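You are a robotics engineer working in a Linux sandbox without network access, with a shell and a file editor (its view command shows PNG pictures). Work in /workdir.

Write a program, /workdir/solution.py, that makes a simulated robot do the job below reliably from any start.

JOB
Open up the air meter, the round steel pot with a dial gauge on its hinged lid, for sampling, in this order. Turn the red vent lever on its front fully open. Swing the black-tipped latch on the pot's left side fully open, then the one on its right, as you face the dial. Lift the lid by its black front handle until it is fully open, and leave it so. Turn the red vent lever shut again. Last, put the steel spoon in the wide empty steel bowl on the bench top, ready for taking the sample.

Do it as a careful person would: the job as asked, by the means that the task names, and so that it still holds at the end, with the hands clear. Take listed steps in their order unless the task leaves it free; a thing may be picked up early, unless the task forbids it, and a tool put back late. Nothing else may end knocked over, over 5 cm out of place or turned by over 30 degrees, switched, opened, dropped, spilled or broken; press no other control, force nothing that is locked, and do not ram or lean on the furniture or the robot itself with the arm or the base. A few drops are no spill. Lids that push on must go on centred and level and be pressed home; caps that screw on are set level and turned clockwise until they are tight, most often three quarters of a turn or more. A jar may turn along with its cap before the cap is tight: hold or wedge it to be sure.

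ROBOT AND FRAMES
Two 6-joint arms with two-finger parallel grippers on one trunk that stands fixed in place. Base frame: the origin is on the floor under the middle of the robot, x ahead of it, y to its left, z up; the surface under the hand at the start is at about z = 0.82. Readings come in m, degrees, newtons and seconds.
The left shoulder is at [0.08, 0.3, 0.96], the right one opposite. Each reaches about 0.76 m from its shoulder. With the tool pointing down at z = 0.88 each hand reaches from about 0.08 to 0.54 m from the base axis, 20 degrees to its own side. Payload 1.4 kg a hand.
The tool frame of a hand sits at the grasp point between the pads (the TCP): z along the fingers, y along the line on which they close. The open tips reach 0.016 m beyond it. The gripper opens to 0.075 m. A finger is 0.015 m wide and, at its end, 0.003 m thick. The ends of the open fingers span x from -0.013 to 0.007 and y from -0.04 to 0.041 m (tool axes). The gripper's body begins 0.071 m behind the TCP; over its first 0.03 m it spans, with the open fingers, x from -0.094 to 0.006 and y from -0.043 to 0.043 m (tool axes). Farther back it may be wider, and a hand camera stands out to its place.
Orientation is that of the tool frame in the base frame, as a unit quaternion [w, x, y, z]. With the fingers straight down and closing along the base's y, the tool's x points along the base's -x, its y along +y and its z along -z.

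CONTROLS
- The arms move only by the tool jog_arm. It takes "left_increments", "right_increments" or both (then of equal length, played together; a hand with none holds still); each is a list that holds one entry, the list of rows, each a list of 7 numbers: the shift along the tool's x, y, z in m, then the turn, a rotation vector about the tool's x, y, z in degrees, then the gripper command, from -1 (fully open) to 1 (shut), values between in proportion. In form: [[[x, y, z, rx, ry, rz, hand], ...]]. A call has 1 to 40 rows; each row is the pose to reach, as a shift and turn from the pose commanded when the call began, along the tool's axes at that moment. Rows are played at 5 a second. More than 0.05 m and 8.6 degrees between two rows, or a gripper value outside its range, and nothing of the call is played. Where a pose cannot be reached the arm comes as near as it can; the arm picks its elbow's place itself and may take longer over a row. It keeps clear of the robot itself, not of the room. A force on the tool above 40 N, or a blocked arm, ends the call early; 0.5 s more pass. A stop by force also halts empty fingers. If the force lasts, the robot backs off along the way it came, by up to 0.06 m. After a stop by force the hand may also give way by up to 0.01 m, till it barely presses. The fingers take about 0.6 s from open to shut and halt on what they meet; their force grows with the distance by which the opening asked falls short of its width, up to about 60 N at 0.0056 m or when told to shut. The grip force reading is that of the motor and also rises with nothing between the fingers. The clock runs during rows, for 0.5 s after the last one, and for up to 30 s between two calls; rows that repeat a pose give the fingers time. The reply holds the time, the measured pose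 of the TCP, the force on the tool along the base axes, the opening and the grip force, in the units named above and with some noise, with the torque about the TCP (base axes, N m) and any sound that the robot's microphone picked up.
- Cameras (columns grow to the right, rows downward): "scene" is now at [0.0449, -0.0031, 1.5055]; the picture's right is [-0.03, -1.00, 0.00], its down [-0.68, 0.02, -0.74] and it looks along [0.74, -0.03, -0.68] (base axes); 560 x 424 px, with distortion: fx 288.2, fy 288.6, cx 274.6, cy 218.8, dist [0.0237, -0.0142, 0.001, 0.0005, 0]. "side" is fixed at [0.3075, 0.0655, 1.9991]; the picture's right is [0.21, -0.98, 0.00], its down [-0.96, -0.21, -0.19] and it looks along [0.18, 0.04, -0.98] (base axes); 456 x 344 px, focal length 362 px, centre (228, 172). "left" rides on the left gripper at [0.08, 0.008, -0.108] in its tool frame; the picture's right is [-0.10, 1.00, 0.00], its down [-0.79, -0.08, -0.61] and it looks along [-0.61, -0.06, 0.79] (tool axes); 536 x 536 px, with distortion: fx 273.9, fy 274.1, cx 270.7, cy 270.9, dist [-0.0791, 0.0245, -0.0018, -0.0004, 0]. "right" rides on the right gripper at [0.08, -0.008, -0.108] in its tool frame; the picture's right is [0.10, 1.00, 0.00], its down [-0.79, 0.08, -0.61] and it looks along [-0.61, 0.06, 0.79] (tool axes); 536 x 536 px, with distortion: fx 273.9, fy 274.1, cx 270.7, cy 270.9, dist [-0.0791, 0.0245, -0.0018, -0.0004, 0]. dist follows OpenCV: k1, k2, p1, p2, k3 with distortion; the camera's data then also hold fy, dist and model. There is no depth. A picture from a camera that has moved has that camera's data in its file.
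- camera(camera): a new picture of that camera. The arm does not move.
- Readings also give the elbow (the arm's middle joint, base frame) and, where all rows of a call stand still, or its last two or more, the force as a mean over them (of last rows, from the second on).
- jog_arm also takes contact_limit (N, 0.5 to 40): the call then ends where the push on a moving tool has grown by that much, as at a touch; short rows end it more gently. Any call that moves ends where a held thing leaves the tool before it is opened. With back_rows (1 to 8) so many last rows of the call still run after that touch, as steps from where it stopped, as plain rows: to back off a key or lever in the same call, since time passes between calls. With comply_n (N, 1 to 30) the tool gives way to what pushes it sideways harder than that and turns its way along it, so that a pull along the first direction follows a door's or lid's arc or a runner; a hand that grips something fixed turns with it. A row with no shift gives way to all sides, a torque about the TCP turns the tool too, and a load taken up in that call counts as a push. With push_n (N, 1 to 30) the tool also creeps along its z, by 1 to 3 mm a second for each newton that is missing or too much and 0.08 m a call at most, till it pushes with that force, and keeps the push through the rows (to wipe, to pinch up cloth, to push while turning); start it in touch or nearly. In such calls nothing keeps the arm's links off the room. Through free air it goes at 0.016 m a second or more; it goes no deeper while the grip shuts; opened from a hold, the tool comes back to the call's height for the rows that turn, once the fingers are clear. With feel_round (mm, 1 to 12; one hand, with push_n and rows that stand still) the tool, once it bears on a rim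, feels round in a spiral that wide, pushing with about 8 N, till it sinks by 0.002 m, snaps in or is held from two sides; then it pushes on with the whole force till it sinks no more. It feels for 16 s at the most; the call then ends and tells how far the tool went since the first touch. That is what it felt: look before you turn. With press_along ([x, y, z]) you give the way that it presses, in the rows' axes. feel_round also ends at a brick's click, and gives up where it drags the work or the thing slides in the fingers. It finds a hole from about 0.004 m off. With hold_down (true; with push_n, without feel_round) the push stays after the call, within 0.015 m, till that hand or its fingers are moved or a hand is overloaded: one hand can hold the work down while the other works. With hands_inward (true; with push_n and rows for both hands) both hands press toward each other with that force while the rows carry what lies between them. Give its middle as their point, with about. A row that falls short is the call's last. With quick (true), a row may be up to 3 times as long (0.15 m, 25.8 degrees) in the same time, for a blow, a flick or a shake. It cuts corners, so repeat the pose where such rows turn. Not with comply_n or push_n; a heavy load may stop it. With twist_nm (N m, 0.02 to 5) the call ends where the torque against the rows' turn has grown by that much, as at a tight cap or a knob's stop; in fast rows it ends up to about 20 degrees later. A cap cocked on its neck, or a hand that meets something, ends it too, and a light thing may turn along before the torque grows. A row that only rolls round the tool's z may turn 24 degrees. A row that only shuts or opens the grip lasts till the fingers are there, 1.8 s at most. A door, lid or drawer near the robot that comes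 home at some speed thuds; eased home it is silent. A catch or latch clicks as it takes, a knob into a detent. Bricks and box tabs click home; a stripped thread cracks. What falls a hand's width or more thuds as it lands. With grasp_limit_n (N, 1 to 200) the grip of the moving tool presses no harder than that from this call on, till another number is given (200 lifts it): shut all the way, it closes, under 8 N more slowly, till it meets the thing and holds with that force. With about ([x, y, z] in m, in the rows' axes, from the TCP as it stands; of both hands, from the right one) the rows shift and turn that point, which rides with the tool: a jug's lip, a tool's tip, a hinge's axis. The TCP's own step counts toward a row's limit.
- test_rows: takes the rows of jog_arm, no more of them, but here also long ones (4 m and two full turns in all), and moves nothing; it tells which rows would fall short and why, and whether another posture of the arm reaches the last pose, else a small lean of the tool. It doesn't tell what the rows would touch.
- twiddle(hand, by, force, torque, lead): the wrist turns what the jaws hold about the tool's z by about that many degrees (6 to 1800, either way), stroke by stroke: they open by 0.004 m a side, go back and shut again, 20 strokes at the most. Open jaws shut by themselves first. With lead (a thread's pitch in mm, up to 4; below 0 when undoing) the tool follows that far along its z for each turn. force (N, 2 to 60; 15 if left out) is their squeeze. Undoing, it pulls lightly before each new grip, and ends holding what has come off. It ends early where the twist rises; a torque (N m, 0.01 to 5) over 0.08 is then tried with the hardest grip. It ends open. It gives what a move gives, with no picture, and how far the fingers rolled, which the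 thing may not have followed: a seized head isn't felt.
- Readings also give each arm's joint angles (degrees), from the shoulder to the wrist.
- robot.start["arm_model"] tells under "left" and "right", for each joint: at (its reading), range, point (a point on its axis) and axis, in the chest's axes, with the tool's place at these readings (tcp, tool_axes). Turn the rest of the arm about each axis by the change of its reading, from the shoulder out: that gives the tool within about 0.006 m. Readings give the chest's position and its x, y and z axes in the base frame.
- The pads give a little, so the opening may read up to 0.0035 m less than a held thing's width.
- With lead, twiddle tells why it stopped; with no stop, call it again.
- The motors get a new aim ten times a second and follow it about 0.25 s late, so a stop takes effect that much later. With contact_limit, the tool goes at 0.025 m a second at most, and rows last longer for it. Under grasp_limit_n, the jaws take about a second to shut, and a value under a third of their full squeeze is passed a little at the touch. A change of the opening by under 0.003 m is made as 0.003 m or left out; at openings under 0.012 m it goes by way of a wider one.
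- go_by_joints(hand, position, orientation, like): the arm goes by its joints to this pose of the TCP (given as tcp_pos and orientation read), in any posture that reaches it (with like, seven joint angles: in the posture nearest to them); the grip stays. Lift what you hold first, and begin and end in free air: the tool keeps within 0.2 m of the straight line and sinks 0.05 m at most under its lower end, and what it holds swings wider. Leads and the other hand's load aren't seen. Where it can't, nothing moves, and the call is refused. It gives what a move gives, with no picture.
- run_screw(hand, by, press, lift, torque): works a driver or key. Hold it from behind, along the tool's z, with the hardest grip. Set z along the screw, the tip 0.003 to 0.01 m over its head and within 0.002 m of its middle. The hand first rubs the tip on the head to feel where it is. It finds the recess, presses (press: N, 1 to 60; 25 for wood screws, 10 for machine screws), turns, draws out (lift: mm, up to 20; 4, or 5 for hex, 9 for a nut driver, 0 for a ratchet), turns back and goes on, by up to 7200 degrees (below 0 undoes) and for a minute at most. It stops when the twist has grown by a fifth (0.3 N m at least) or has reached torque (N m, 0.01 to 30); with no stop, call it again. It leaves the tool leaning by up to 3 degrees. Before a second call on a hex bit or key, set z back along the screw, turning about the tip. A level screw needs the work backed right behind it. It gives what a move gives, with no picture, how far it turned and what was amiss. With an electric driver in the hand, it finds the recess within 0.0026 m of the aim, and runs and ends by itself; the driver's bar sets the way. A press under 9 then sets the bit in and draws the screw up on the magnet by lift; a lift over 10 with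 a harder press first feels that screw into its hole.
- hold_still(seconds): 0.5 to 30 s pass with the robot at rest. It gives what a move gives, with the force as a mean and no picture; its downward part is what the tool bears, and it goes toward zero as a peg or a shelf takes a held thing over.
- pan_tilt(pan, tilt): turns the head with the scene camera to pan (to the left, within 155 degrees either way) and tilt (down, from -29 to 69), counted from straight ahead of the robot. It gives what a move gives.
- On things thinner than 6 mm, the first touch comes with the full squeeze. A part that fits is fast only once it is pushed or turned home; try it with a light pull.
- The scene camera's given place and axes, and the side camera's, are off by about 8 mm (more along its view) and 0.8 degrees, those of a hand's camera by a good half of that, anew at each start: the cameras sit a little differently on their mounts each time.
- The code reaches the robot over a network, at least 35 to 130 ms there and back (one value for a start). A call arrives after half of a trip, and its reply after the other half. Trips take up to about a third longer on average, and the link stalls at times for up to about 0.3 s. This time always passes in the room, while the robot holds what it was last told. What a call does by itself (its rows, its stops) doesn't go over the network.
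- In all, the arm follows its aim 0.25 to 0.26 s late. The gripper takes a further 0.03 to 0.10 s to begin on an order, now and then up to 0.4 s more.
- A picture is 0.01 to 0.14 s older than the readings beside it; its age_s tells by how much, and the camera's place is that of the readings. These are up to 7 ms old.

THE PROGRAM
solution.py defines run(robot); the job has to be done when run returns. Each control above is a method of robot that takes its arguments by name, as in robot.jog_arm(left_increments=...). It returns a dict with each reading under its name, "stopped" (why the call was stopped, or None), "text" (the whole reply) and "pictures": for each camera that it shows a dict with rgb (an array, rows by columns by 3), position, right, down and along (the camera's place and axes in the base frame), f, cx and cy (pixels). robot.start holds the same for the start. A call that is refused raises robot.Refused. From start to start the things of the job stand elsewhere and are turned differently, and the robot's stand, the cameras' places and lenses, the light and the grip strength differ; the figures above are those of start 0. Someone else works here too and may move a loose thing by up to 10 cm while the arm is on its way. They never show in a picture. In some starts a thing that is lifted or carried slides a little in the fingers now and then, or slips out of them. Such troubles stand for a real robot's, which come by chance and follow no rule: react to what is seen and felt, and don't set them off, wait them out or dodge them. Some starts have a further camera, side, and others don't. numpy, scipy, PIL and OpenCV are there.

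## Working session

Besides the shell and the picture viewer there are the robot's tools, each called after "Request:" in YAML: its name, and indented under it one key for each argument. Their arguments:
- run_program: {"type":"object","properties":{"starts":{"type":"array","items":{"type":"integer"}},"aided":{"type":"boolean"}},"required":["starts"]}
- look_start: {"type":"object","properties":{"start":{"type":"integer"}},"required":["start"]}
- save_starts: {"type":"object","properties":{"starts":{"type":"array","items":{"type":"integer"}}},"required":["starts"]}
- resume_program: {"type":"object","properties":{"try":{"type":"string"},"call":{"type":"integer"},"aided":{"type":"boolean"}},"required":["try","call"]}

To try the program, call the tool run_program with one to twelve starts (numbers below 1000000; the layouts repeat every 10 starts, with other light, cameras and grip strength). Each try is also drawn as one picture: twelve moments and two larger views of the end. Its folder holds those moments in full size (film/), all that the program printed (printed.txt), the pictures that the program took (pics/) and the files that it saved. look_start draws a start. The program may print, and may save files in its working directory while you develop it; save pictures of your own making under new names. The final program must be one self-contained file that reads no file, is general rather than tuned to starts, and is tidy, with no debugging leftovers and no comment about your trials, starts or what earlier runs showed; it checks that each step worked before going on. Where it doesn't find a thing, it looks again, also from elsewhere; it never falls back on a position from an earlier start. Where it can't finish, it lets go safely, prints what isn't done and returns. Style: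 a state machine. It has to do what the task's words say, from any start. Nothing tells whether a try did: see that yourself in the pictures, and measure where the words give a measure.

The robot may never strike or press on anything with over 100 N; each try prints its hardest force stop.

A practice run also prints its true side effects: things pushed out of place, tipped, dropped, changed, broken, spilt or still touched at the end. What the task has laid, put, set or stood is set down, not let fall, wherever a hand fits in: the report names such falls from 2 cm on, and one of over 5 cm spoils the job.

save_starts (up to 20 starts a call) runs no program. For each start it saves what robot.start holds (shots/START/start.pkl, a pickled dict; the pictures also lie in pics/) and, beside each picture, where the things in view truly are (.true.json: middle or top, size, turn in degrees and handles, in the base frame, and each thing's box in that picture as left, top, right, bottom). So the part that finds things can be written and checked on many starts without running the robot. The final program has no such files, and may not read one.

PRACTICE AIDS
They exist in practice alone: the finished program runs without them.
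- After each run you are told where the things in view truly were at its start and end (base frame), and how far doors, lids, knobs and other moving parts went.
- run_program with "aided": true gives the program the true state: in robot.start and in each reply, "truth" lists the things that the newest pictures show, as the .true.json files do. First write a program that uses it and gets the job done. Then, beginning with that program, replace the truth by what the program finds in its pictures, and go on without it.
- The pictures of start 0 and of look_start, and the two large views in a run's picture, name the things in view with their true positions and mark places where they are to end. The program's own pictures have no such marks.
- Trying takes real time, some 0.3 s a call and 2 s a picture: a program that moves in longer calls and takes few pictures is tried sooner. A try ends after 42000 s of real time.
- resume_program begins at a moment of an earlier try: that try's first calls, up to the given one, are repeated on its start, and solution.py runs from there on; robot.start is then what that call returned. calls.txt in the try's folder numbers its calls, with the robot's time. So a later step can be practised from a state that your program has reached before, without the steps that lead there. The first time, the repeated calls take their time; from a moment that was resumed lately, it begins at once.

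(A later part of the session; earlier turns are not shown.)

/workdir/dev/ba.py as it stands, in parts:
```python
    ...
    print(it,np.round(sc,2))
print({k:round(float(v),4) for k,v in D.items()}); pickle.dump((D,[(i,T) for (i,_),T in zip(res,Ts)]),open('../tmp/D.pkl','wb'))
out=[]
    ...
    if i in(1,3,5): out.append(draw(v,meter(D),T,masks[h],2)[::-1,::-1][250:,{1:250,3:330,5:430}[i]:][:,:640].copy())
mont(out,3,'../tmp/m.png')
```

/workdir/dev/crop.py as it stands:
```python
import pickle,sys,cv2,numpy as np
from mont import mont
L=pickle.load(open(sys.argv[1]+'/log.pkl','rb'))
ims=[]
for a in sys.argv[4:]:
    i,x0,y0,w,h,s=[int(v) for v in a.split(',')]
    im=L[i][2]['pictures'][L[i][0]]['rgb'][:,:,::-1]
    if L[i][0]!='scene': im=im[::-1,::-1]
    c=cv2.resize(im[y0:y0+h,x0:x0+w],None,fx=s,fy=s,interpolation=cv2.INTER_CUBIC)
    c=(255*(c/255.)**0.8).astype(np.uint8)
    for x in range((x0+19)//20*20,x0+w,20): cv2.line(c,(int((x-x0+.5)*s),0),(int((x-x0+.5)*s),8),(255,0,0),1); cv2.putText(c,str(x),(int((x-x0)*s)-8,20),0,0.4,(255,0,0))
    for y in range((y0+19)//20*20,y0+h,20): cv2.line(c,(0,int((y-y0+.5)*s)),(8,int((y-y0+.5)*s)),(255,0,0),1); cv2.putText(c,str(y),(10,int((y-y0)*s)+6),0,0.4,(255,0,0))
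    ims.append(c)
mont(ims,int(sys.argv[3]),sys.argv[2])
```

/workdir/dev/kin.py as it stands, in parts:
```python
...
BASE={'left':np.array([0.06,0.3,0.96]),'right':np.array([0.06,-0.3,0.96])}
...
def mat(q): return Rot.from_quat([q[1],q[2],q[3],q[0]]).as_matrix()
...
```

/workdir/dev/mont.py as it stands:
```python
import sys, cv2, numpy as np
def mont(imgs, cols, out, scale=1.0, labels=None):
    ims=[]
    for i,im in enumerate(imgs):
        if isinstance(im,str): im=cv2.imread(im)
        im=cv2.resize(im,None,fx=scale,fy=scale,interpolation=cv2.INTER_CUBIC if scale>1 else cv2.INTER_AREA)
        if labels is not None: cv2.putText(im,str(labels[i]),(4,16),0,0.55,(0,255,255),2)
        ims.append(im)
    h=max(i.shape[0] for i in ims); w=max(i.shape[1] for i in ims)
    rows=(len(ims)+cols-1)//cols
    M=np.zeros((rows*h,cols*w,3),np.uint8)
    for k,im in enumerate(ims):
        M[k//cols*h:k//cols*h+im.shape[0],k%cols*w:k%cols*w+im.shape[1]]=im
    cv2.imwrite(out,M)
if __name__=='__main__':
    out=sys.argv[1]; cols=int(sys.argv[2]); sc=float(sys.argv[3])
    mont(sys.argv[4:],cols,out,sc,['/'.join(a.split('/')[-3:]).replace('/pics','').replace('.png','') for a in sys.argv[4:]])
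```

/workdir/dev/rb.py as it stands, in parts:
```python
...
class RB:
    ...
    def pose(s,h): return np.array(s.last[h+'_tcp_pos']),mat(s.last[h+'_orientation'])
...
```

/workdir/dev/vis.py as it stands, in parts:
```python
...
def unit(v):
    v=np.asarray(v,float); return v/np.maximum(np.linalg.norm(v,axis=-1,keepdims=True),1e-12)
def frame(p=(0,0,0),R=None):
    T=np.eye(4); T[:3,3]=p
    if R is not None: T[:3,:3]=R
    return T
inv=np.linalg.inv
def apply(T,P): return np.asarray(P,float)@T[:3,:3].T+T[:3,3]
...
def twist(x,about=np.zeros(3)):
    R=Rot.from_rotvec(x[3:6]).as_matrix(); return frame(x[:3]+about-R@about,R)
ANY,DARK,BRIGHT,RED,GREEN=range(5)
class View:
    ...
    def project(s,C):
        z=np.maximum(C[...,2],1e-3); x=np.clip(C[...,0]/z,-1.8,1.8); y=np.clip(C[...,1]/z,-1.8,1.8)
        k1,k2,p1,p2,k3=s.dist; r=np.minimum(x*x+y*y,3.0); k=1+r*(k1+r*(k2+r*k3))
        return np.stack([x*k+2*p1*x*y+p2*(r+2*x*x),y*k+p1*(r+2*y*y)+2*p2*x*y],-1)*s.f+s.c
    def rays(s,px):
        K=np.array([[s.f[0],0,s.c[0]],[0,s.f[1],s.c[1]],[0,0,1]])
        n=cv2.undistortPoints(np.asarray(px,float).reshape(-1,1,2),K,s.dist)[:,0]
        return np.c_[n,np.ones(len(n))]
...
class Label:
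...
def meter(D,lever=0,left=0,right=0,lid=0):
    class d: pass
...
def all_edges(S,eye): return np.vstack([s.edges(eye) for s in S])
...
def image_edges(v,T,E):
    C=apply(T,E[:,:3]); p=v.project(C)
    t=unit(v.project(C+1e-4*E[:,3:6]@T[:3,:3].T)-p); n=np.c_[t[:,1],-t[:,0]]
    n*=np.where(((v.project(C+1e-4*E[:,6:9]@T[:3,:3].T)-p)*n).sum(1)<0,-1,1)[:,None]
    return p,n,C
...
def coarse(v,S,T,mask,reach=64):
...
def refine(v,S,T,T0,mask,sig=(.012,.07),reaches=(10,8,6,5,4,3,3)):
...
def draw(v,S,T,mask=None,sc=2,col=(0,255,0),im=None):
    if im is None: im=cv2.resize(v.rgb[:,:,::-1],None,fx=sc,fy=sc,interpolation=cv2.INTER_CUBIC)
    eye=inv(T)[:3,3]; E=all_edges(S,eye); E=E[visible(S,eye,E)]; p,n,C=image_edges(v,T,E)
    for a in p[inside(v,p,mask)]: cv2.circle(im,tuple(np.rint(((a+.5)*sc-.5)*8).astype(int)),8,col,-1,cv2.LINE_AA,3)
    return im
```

View /workdir/tmp/m.png

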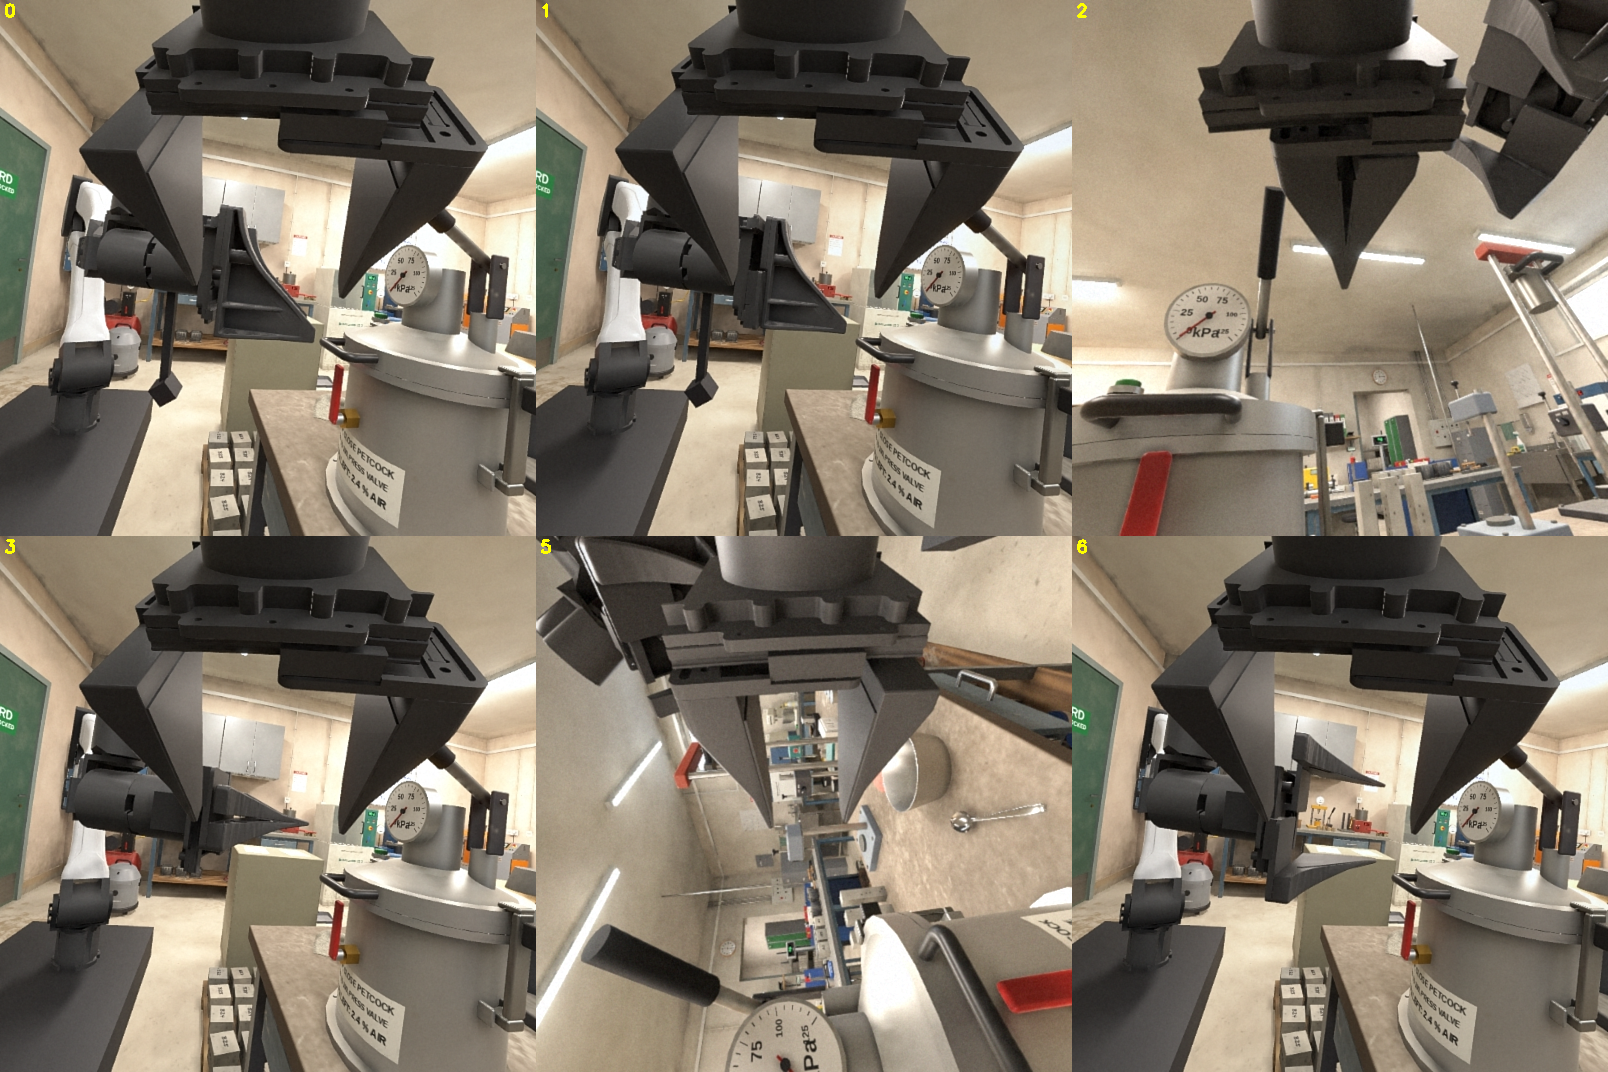

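```bash
cd /workdir; python3 dev/crop.py runs/003_start0 tmp/m.png 1 8,60,0,420,310,3; cd dev; python3 - <<'E'
from vis import *
import pickle
L=pickle.load(open('../runs/004_start0/log.pkl','rb'))
def hit(v,T,px,axis,val):
    r=v.rays(535-np.array(px,float))@T[:3,:3].T; o=T[:3,3]; return o+r*((val-o[axis])/r[:,axis])[:,None]
v=View(L[1][2]['pictures']['right']); d=L[1][3]; T=inv(frame(d['left_tcp_pos'],mat(d['left_orientation'])))@v.pose
print('side',hit(v,T,[(309,332),(309,320),(280,290),(258,255),(250,220),(234,219),(232,328),(205,325),(205,225),(165,390),(165,408),(165,372),(183,390),(150,390),(168,292),(110,225),(110,285)],1,0).round(3))
v=View(L[6][2]['pictures']['right']); d=L[6][3]; T=inv(frame(d['left_tcp_pos'],mat(d['left_orientation'])))@v.pose
print('top',hit(v,T,[(312,249),(318,324)],0,-0.005).round(3),hit(v,T,[(240,199),(226,199),(195,364),(212,364)],0,-0.088).round(3))
print('plate',hit(v,v.pose,[(153,391),(95,535),(40,395)],2,0.893).round(3),hit(v,v.pose,[(107,422)],1,0.3))
L=pickle.load(open('../runs/003_start0/log.pkl','rb'))
v=View(L[8][2]['pictures']['left']); d=L[8][3]; T=inv(frame(d['left_tcp_pos'],mat(d['left_orientation'])))@v.pose; print(T)
print(hit(v,T,[(201,294),(204,288),(196,225),(190,170),(154,190)],1,0.0375).round(4))
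print(hit(v,T,[(343,282),(339,276),(335,200),(335,125),(384,170)],1,-0.0375).round(4))
E
```

```text
side [[ 0.004  0.     0.015]
 [-0.007  0.     0.014]
 [-0.033  0.    -0.016]
 [-0.066  0.    -0.04 ]
 [-0.1    0.    -0.051]
 [-0.1    0.    -0.067]
 [ 0.007  0.    -0.06 ]
 [ 0.007  0.    -0.087]
 [-0.092  0.    -0.095]
 [ 0.075  0.    -0.122]
 [ 0.093  0.    -0.12 ]
 [ 0.057  0.    -0.123]
 [ 0.073  0.    -0.103]
 [ 0.077  0.    -0.137]
 [-0.022  0.    -0.127]
 [-0.086  0.    -0.196]
 [-0.024  0.    -0.189]]
top [[-0.005  0.041  0.018]
 [-0.005 -0.035  0.03 ]] [[-0.088  0.065 -0.048]
 [-0.088  0.064 -0.058]
 [-0.088 -0.06  -0.07 ]
 [-0.088 -0.059 -0.058]]
plate [[ 0.155  0.401  0.893]
 [ 0.159  0.083  0.893]
 [-0.045  0.376  0.893]] [[0.0988 0.3    0.8827]]
[[-0.0976 -0.7862 -0.6102  0.0797]
 [ 0.9952 -0.0761 -0.0611  0.0072]
 [ 0.0017 -0.6133  0.7899 -0.1073]
 [ 0.      0.      0.      1.    ]]
[[-0.0127  0.0375  0.0371]
 [-0.0228  0.0375  0.0456]
 [-0.0469  0.0375  0.0111]
 [-0.0673  0.0375 -0.0147]
 [-0.0006  0.0375 -0.05  ]]
[[ 0.0103 -0.0375  0.0008]
 [ 0.0049 -0.0375  0.0033]
 [-0.0227 -0.0375 -0.022 ]
 [-0.0429 -0.0375 -0.0496]
 [ 0.0087 -0.0375 -0.0592]]
```

View /workdir/tmp/m.png

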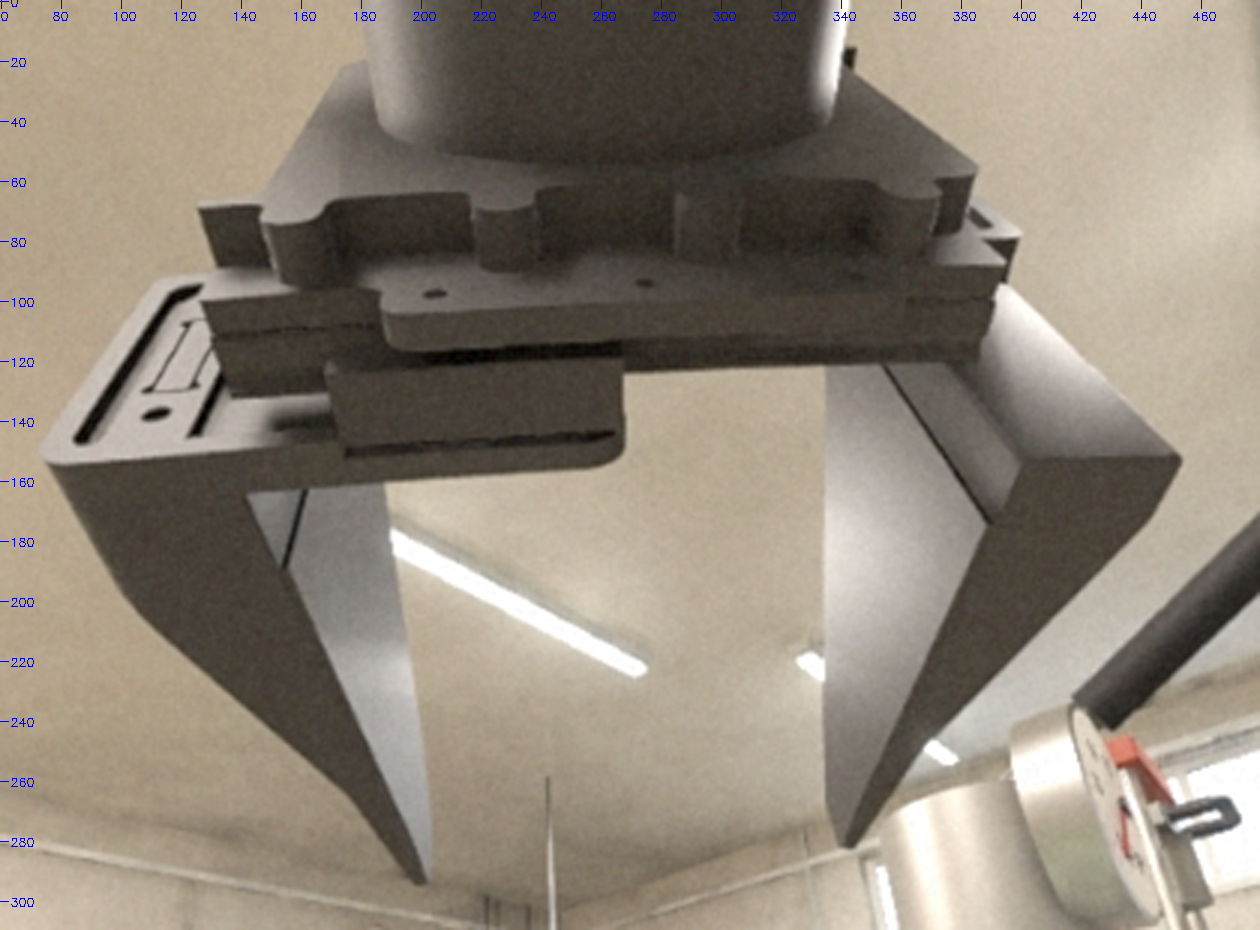

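```bash
cd /workdir/dev; cat > grip_fit.py <<'E'
from vis import *
from mont import mont
import pickle
class Outline:
    def __init__(s,P,flip=1): s.P=np.array(P,float)*[1,flip,1]; s.flip=flip
    def distance(s,P): return np.ones(P.shape[:-1])
    def edges(s,eye):
        out=[]
        for i,(a,b) in enumerate(zip(s.P,s.P[1:])):
            n=NS[i]
            if n==0: continue
            t=(np.arange(n)+1)/(n+1)
            out.append(np.c_[a+t[:,None]*(b-a),np.tile(np.r_[unit(b-a),s.flip*unit(np.cross(a-eye,b-a)),DARK,1],(n,1))])
        return np.vstack(out)
def hit(v,T,px,axis,val):
    r=v.rays(535-np.array([px],float))@T[:3,:3].T; o=T[:3,3]; return (o+r*((val-o[axis])/r[:,axis])[:,None])[0]
L=pickle.load(open('../runs/003_start0/log.pkl','rb'))
v=View(L[8][2]['pictures']['left']); d=L[8][3]; T=inv(frame(d['left_tcp_pos'],mat(d['left_orientation'])))@v.pose; T[1,3]+=0.004
X=.005
spec=[((110,93),2,-.07),((73,152),0,X),((106,204),0,X),((177,264),0,X),((199,294),0,X),((203,294),0,X),((202,255),0,-.02),((188,161),0,-.06),((188,160),0,X),((266,155),0,X),((268,123),0,0),((334,121),0,0),((335,122),0,-.07),((335,267),0,-.008),((341,282),0,X),((344,282),0,X),((368,247),0,X),((443,173),0,X),((453,152),0,X),((394,95),2,-.065)]
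NS=[8,8,12,8,2,8,10,0,10,0,8,0,14,3,2,8,12,4,8]
P=np.array([hit(v,T,*s) for s in spec]); P0=P.copy(); print(P)
data=[]
for s in range(20):
    d=pickle.load(open(f'../shots/{s}/start.pkl','rb'))
    for h in BASE:
        v=View(d['pictures'][h]); T0=inv(v.pose)@frame(d[h+'_tcp_pos'],mat(d[h+'_orientation'])); f=1 if h=='left' else -1
        S=[Outline(P,f)]; T=coarse(v,S,T0,None,40); data.append([v,T0,T,f,s])
sig=(.009,.025)
for it,reach in enumerate([8,6,4,3,3,3,3,3]):
    n=P.size; N=n+6*len(data); H=np.zeros((N,N)); g=np.zeros(N); sc=[]; devs=[]
    for j,dd in enumerate(data):
        v,T0,T,fl,s=dd; T,I=refine(v,[Outline(P,fl)],T,T0,None,sig,(reach,)*(4 if it==0 else 1)); dd[2]=T; eye=inv(T)[:3,3]
        f=lambda P,T:((v.project(apply(T,Outline(P,fl).edges(eye)[I['idx'],:3]))-I['q'])*I['n']).sum(1)
        r=f(P,T); J=np.zeros((len(r),N))
        for a in range(n): J[:,a]=(f(P+1e-5*np.eye(n)[a].reshape(-1,3),T)-r)/1e-5
        for a in range(6): J[:,n+6*j+a]=(f(P,twist(1e-5*np.eye(6)[a])@T)-r)/1e-5
        w=I['w']/(1+(r/(reach/3))**2)**2; H+=J.T@(J*w[:,None]); g+=J.T@(w*r); sc.append(I['score'])
        Dv=T@inv(T0); dev=np.r_[Dv[:3,3],Rot.from_matrix(Dv[:3,:3]).as_rotvec()]; Pr=np.repeat([.003,.008],3)**-2.; sl=slice(n+6*j,n+6*j+6); H[sl,sl]+=np.diag(Pr); g[sl]+=Pr*dev; devs.append(dev)
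    H[:n,:n]+=np.eye(n)/.01**2; g[:n]+=(P-P0).ravel()/.01**2
    for i,sp in enumerate(spec):
        if sp[2]==X: H[3*i,3*i]+=.0005**-2; g[3*i]+=(P[i,0]-X)/.0005**2
    x=-np.linalg.solve(H,g); P=P+x[:n].reshape(-1,3)
    for j,dd in enumerate(data): dd[2]=twist(x[n+6*j:n+6*j+6])@dd[2]
    print(it,np.mean(sc),np.min(sc),np.mean(devs,0),np.std(devs,0))
print(repr((P*1000).round(1))); print(np.round(sc,2)); print(np.abs(devs).max(0))
pickle.dump(P,open('../tmp/P.pkl','wb'))
for l in L:
    h=l[0]
    if h=='scene': continue
    v=View(l[2]['pictures'][h]); d=l[3]; T0=inv(v.pose)@frame(d[h+'_tcp_pos'],mat(d[h+'_orientation'])); S=[Outline(P,1 if h=='left' else -1)]
    T,I=refine(v,S,coarse(v,S,T0,None,40),T0,None,sig); E=inv(T0)@T
    print(h,'%.2f'%I['score'],(inv(T0)[:3,3]*1000).round(1),(T[:3,3]*1000).round(1),(E[:3,3]*1000).round(1),np.degrees(Rot.from_matrix(E[:3,:3]).as_rotvec()).round(2))
o=np.argsort(sc)[:3]
mont([draw(data[j][0],[Outline(P,data[j][3])],data[j][2],None,1.5)[300:720,70:750] for j in o],3,'../tmp/m.png',0.9)
E
python3 grip_fit.py | tail -n +21
```

```text
0 0.6758772765168066 0.2864926609339607 [-0.0005 -0.0014 -0.0055  0.0116  0.0011  0.0012] [0.003  0.0027 0.0063 0.011  0.0139 0.0094]
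1 0.6931465434085682 0.30175176535809756 [-0.0003 -0.0008 -0.0006 -0.0003 -0.0003 -0.    ] [0.0024 0.0027 0.0067 0.0086 0.0067 0.0071]
2 0.6980333084737173 0.2806830556739655 [-0.0002 -0.0009 -0.0006 -0.0007 -0.0008 -0.0012] [0.0025 0.0027 0.0068 0.0056 0.0049 0.0061]
3 0.703466594943302 0.29645627197033414 [-0.0002 -0.0008 -0.0005 -0.0002 -0.001  -0.0013] [0.0024 0.0027 0.0068 0.0045 0.0042 0.0048]
4 0.7153324273300117 0.2779356032660927 [-0.0001 -0.0007 -0.0005  0.0003 -0.0012 -0.0014] [0.0024 0.0026 0.0069 0.0043 0.0039 0.0047]
5 0.7190542714182031 0.29511767484533663 [-0.0001 -0.0007 -0.0005  0.0004 -0.0013 -0.0015] [0.0024 0.0026 0.0069 0.0043 0.0038 0.0047]
6 0.7190907851902043 0.29692664282709735 [-0.0001 -0.0007 -0.0005  0.0005 -0.0013 -0.0014] [0.0024 0.0026 0.0069 0.0043 0.0038 0.0047]
7 0.720377587684 0.28945064941995313 [-0.0001 -0.0007 -0.0005  0.0005 -0.0013 -0.0014] [0.0024 0.0026 0.0069 0.0043 0.0037 0.0047]
array([[-34.6,  61.9, -69.4],
       [  4.2,  60.7, -70.3],
       [  5.1,  59.8, -50.2],
       [  5.3,  44. , -13.1],
       [  5.2,  39.2,  14. ],
       [  5. ,  36.6,  13.8],
       [ -8.5,  36.1,   8.9],
       [-51. ,  39.2, -34.3],
       [  5.5,  26.5, -64.3],
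       [  5.4,   3.5, -64.3],
       [ -1.5,   2.4, -71. ],
       [ -1.3, -17.3, -71.1],
       [-64.9, -42.3, -43.3],
       [ -8.6, -37.7,  14. ],
       [  5. , -37.6,  14.1],
       [  5.1, -40.1,  14.2],
       [  5.1, -44.9, -12.5],
       [  5. , -62.6, -54.1],
       [  5.1, -62.7, -62.3],
       [-36.2, -62. , -62.8]])
[0.8  0.74 0.81 0.68 0.92 0.89 0.82 0.66 0.7  0.68 0.93 0.4  0.82 0.72 0.79 0.32 0.93 0.78 0.82 0.79 0.79 0.43 0.81 0.77 0.92 0.31 0.66 0.66 0.29 0.57 0.94 0.78 0.81 0.74 0.76 0.72 0.54 0.75 0.8
 0.78]
[0.006  0.0067 0.0195 0.0085 0.0086 0.0112]
left 0.89 [  80.     7.1 -107.8] [ -2.9  -0.4 139.2] [-4.7 -4.4  2.2] [ 0.47 -0.16  0.19]
left 0.55 [  79.5    7.4 -107.4] [ -3.    1.  136.3] [-3.9 -4.  -0.2] [0.08 0.11 0.21]
left 0.57 [  79.8    7.1 -107.2] [ -2.5   0.4 136.2] [-3.5 -3.4  0.2] [-0.43  0.51 -0.05]
left 0.57 [  79.5    7.3 -107.4] [ -3.4   1.1 136. ] [-4.  -4.4 -0.7] [ 0.39 -0.19 -0.01]
left 0.40 [  79.7    7.4 -107.1] [  0.2   1.  143.3] [-8.5 -1.2  5.5] [ 0.08  0.06 -0.04]
left 0.57 [  79.7    7.1 -107.8] [ -2.9   1.  136.3] [-3.8 -3.8 -0.5] [-0.03  0.12  0.25]
left 0.54 [  79.6    7.  -107.7] [ -3.2   0.9 136.2] [-3.6 -4.3 -0.4] [0.23 0.23 0.13]
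left 0.49 [  79.2    8.2 -107.2] [ -3.3  -0.7 138.4] [-4.7 -3.6  2.4] [ 0.06 -0.35  0.32]
left 0.49 [  79.7    7.2 -107.3] [ -2.7   0.8 136.4] [-3.9 -3.9 -0.1] [-0.02  0.19  0.33]
left 0.75 [  79.9    7.5 -107.5] [ -2.9  -0.3 139.3] [-4.6 -4.   2.7] [ 0.43 -0.16  0.24]
right 0.84 [  80.2   -7.8 -108. ] [ -1.9  -1.4 133.8] [-0.6 -1.9 -1.6] [-0.3  -0.36  0.12]
right 0.89 [  79.9   -7.4 -108.3] [ -1.9  -1.3 133.8] [-0.8 -1.5 -1.7] [-0.18 -0.32  0.18]
right 0.91 [  80.2   -7.3 -108.1] [ -1.9  -1.3 133.8] [-0.7 -1.6 -1.6] [-0.18 -0.42  0.18]
right 0.87 [  79.6   -7.7 -107.9] [ -1.8  -1.4 133.7] [-0.8 -1.5 -1.2] [-0.35 -0.26  0.22]
right 0.79 [  80.    -7.8 -108.1] [ -1.8  -1.4 133.8] [-0.5 -1.6 -1.4] [-0.43 -0.17  0.34]
right 0.86 [  80.    -7.5 -107.9] [ -1.9  -1.4 133.8] [-0.7 -1.6 -1.3] [-0.36 -0.32  0.18]
```

View /workdir/tmp/m.png

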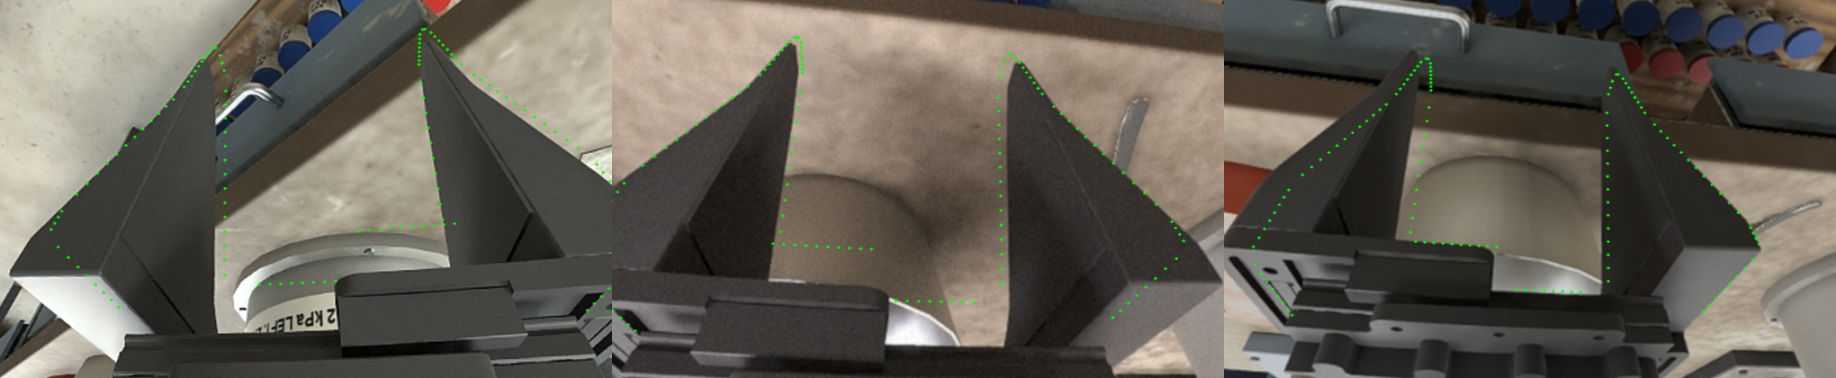

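```bash
cd /workdir/dev; cat >> vis.py <<'E'
def coarse_shift(v,S,T):
    E=all_edges(S,inv(T)[:3,3]); p,n,C=image_edges(v,T,E)
    G=cv2.GaussianBlur(v.grad[DARK],(0,0),2); G/=np.linalg.norm(G,axis=-1,keepdims=True)+.08
    d=np.stack(np.meshgrid(np.arange(-10,11),np.arange(-10,11),np.arange(-24,25,2)),-1).reshape(-1,3)*1e-3
    q=np.clip(np.rint(v.project(C+d[:,None])).astype(int),0,v.w-1)
    a=(G[q[...,1],q[...,0]]*n).sum(-1)
    return frame(d[(a*np.abs(a)).sum(1).argmax()])@T
E
sed -i 's/coarse(v,S,T0,None,40)/coarse_shift(v,S,T0)/; s/sig=(.009,.025)/sig=(.015,.02)/; s/Pr=np.repeat(\[.003,.008\],3)/Pr=np.array([.003,.003,.007,.006,.006,.006])/; s/T0,None,sig); E=/T0,None,sig,(5,4,3,3)); E=/; s/\[8,6,4,3,3,3,3,3\]/[5,4,4,3,3,3,3,3]/' grip_fit.py; python3 grip_fit.py | tail -n +28
```

```text
7 0.7867065150795121 0.3166339208490694 [-0.0004 -0.0004 -0.0012  0.0002 -0.0009 -0.0011] [0.0024 0.0026 0.0076 0.0039 0.0028 0.0037]
array([[-35.3,  61.9, -68.6],
       [  4. ,  60.8, -69.4],
       [  5. ,  59.9, -49.4],
       [  5.3,  43.9, -12.2],
       [  5.1,  39.3,  14.5],
       [  5. ,  36.6,  14.2],
       [ -8.7,  36. ,   8.4],
       [-51.1,  39.3, -34.3],
       [  5.4,  25.3, -63.5],
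       [  5.3,   2.5, -63.5],
       [ -1.7,   2.4, -70.1],
       [ -1.7, -17.3, -70.1],
       [-64.8, -41.8, -44. ],
       [ -6.9, -36.6,  12.4],
       [  5. , -37.3,  14.3],
       [  5. , -40. ,  14.8],
       [  5. , -44.7, -12. ],
       [  5.1, -62.3, -53.5],
       [  5.1, -62.3, -61.6],
       [-36.3, -61.7, -62. ]])
[0.8  0.9  0.81 0.68 0.93 0.89 0.82 0.56 0.7  0.68 0.93 0.77 0.81 0.72 0.79 0.79 0.92 0.78 0.82 0.8  0.79 0.94 0.79 0.78 0.92 0.95 0.76 0.57 0.73 0.32 0.94 0.78 0.81 0.74 0.77 0.71 0.91 0.76 0.8
 0.78]
[0.0068 0.0063 0.0192 0.008  0.0072 0.0104]
left 0.89 [  80.     7.1 -107.8] [ -3.1  -0.  138.4] [-4.4 -4.5  1.3] [ 0.38 -0.11  0.11]
left 0.84 [  79.5    7.4 -107.4] [ -3.1   0.  138.4] [-4.5 -4.2  2.1] [0.37 0.08 0.12]
left 0.87 [  79.8    7.1 -107.2] [ -3.1   0.  138.5] [-4.5 -4.2  2.2] [ 0.33 -0.    0.01]
left 0.82 [  79.5    7.3 -107.4] [ -3.2   0.  138.7] [-4.9 -4.2  2.1] [ 0.03  0.   -0.04]
left 0.86 [  79.7    7.4 -107.1] [ -3.1   0.  138.5] [-4.5 -4.1  2.3] [ 0.39 -0.04  0.1 ]
left 0.87 [  79.7    7.1 -107.8] [ -3.   -0.  138.5] [-4.3 -4.   1.8] [0.22 0.14 0.15]
left 0.81 [  79.6    7.  -107.7] [ -3.    0.1 138.6] [-4.4 -4.1  2. ] [0.28 0.02 0.21]
left 0.70 [  79.2    8.2 -107.2] [ -3.2  -0.1 138.4] [-5.2 -3.5  2. ] [ 0.2  -0.13  0.02]
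left 0.71 [  79.7    7.2 -107.3] [ -3.1  -0.1 138.4] [-4.4 -4.4  2.1] [0.35 0.04 0.01]
left 0.75 [  79.9    7.5 -107.5] [ -3.1   0.  138.5] [-4.4 -4.1  1.8] [ 0.33 -0.12  0.15]
right 0.65 [  80.2   -7.8 -108. ] [ -1.8  -1.8 134.9] [-0.9 -1.8 -0.4] [-0.29 -0.07  0.05]
right 0.89 [  79.9   -7.4 -108.3] [ -1.8  -1.  133. ] [-0.6 -1.4 -2.5] [-0.17 -0.27  0.14]
right 0.91 [  80.2   -7.3 -108.1] [ -1.8  -1.  133. ] [-0.4 -1.5 -2.4] [-0.16 -0.37  0.14]
right 0.87 [  79.6   -7.7 -107.9] [ -1.7  -1.  132.9] [-0.6 -1.4 -2.1] [-0.33 -0.23  0.17]
right 0.78 [  80.    -7.8 -108.1] [ -1.7  -1.1 133. ] [-0.3 -1.5 -2.2] [-0.42 -0.14  0.28]
right 0.85 [  80.    -7.5 -107.9] [ -1.8  -1.  133. ] [-0.5 -1.5 -2.2] [-0.34 -0.3   0.14]
```

```bash
cd /workdir/dev; cat > top.py <<'E'
from vis import *
from mont import mont
import pickle
D,res=pickle.load(open('../tmp/D.pkl','rb')); res=dict(res)
def top(v,T,z,x0,x1,y0,y1,step):
    xs=np.arange(x1,x0,-step); ys=np.arange(y1,y0,-step)
    P=np.stack([*np.meshgrid(xs,ys,indexing='ij'),np.full((len(xs),len(ys)),z)],-1)
    q=v.project(apply(T,P)).astype(np.float32); im=cv2.remap(v.rgb[:,:,::-1].copy(),q[...,0],q[...,1],cv2.INTER_CUBIC)
    g=0.1 if step>.0007 else .05
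    for x in np.arange(np.ceil(x0/g)*g,x1,g):
        for y in np.arange(np.ceil(y0/g)*g,y1,g): cv2.circle(im,(int((y1-y)/step),int((x1-x)/step)),1,(255,0,0),-1)
        cv2.putText(im,'%.2f'%x,(0,int((x1-x)/step)+4),0,.4,(255,0,0))
    for y in np.arange(np.ceil(y0/g)*g,y1,g): cv2.putText(im,'%.2f'%y,(int((y1-y)/step)-15,12),0,.4,(255,0,0))
    return im
if __name__=='__main__':
    L=pickle.load(open('../runs/003_start0/log.pkl','rb'))
    V={i:View(L[i][2]['pictures'][L[i][0]]) for i in range(len(L))}
    for i in(16,17,18,19):
        T0=inv(V[i].pose)@frame((.58,.15,.82)); res[i],I=refine(V[i],meter(D),coarse(V[i],meter(D),T0,None,20),T0,None,(.03,.04),(4,3,3,2,2)); E=frame((.58,.15,.82))@inv(res[i])@inv(V[i].pose); print(I['score'],apply(E,V[i].pose[:3,3])-V[i].pose[:3,3],np.degrees(Rot.from_matrix(E[:3,:3]).as_rotvec()))
    pickle.dump(res,open('../tmp/res.pkl','wb'))
    a=top(V[16],res[16],0,-.35,.7,-1.0,.9,.002)
    b=cv2.resize(V[16].rgb[:,:,::-1],None,fx=1.7,fy=1.7,interpolation=cv2.INTER_CUBIC)[:600]
    mont([a,b],2,'../tmp/m.png')
E
python3 top.py
```

```text
0.8222676317814495 [-0.0062 -0.0033  0.0063] [-0.2151  0.0582  0.0953]
0.8382583629813556 [-0.0035 -0.0047  0.0054] [-0.2898  0.0811  0.0548]
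0.8564477736743531 [-0.0009 -0.0048  0.0089] [-0.2337  0.092   0.0493]
0.8155278101852581 [-0.0056  0.0009  0.0093] [-0.3078  0.2541  0.1135]
```

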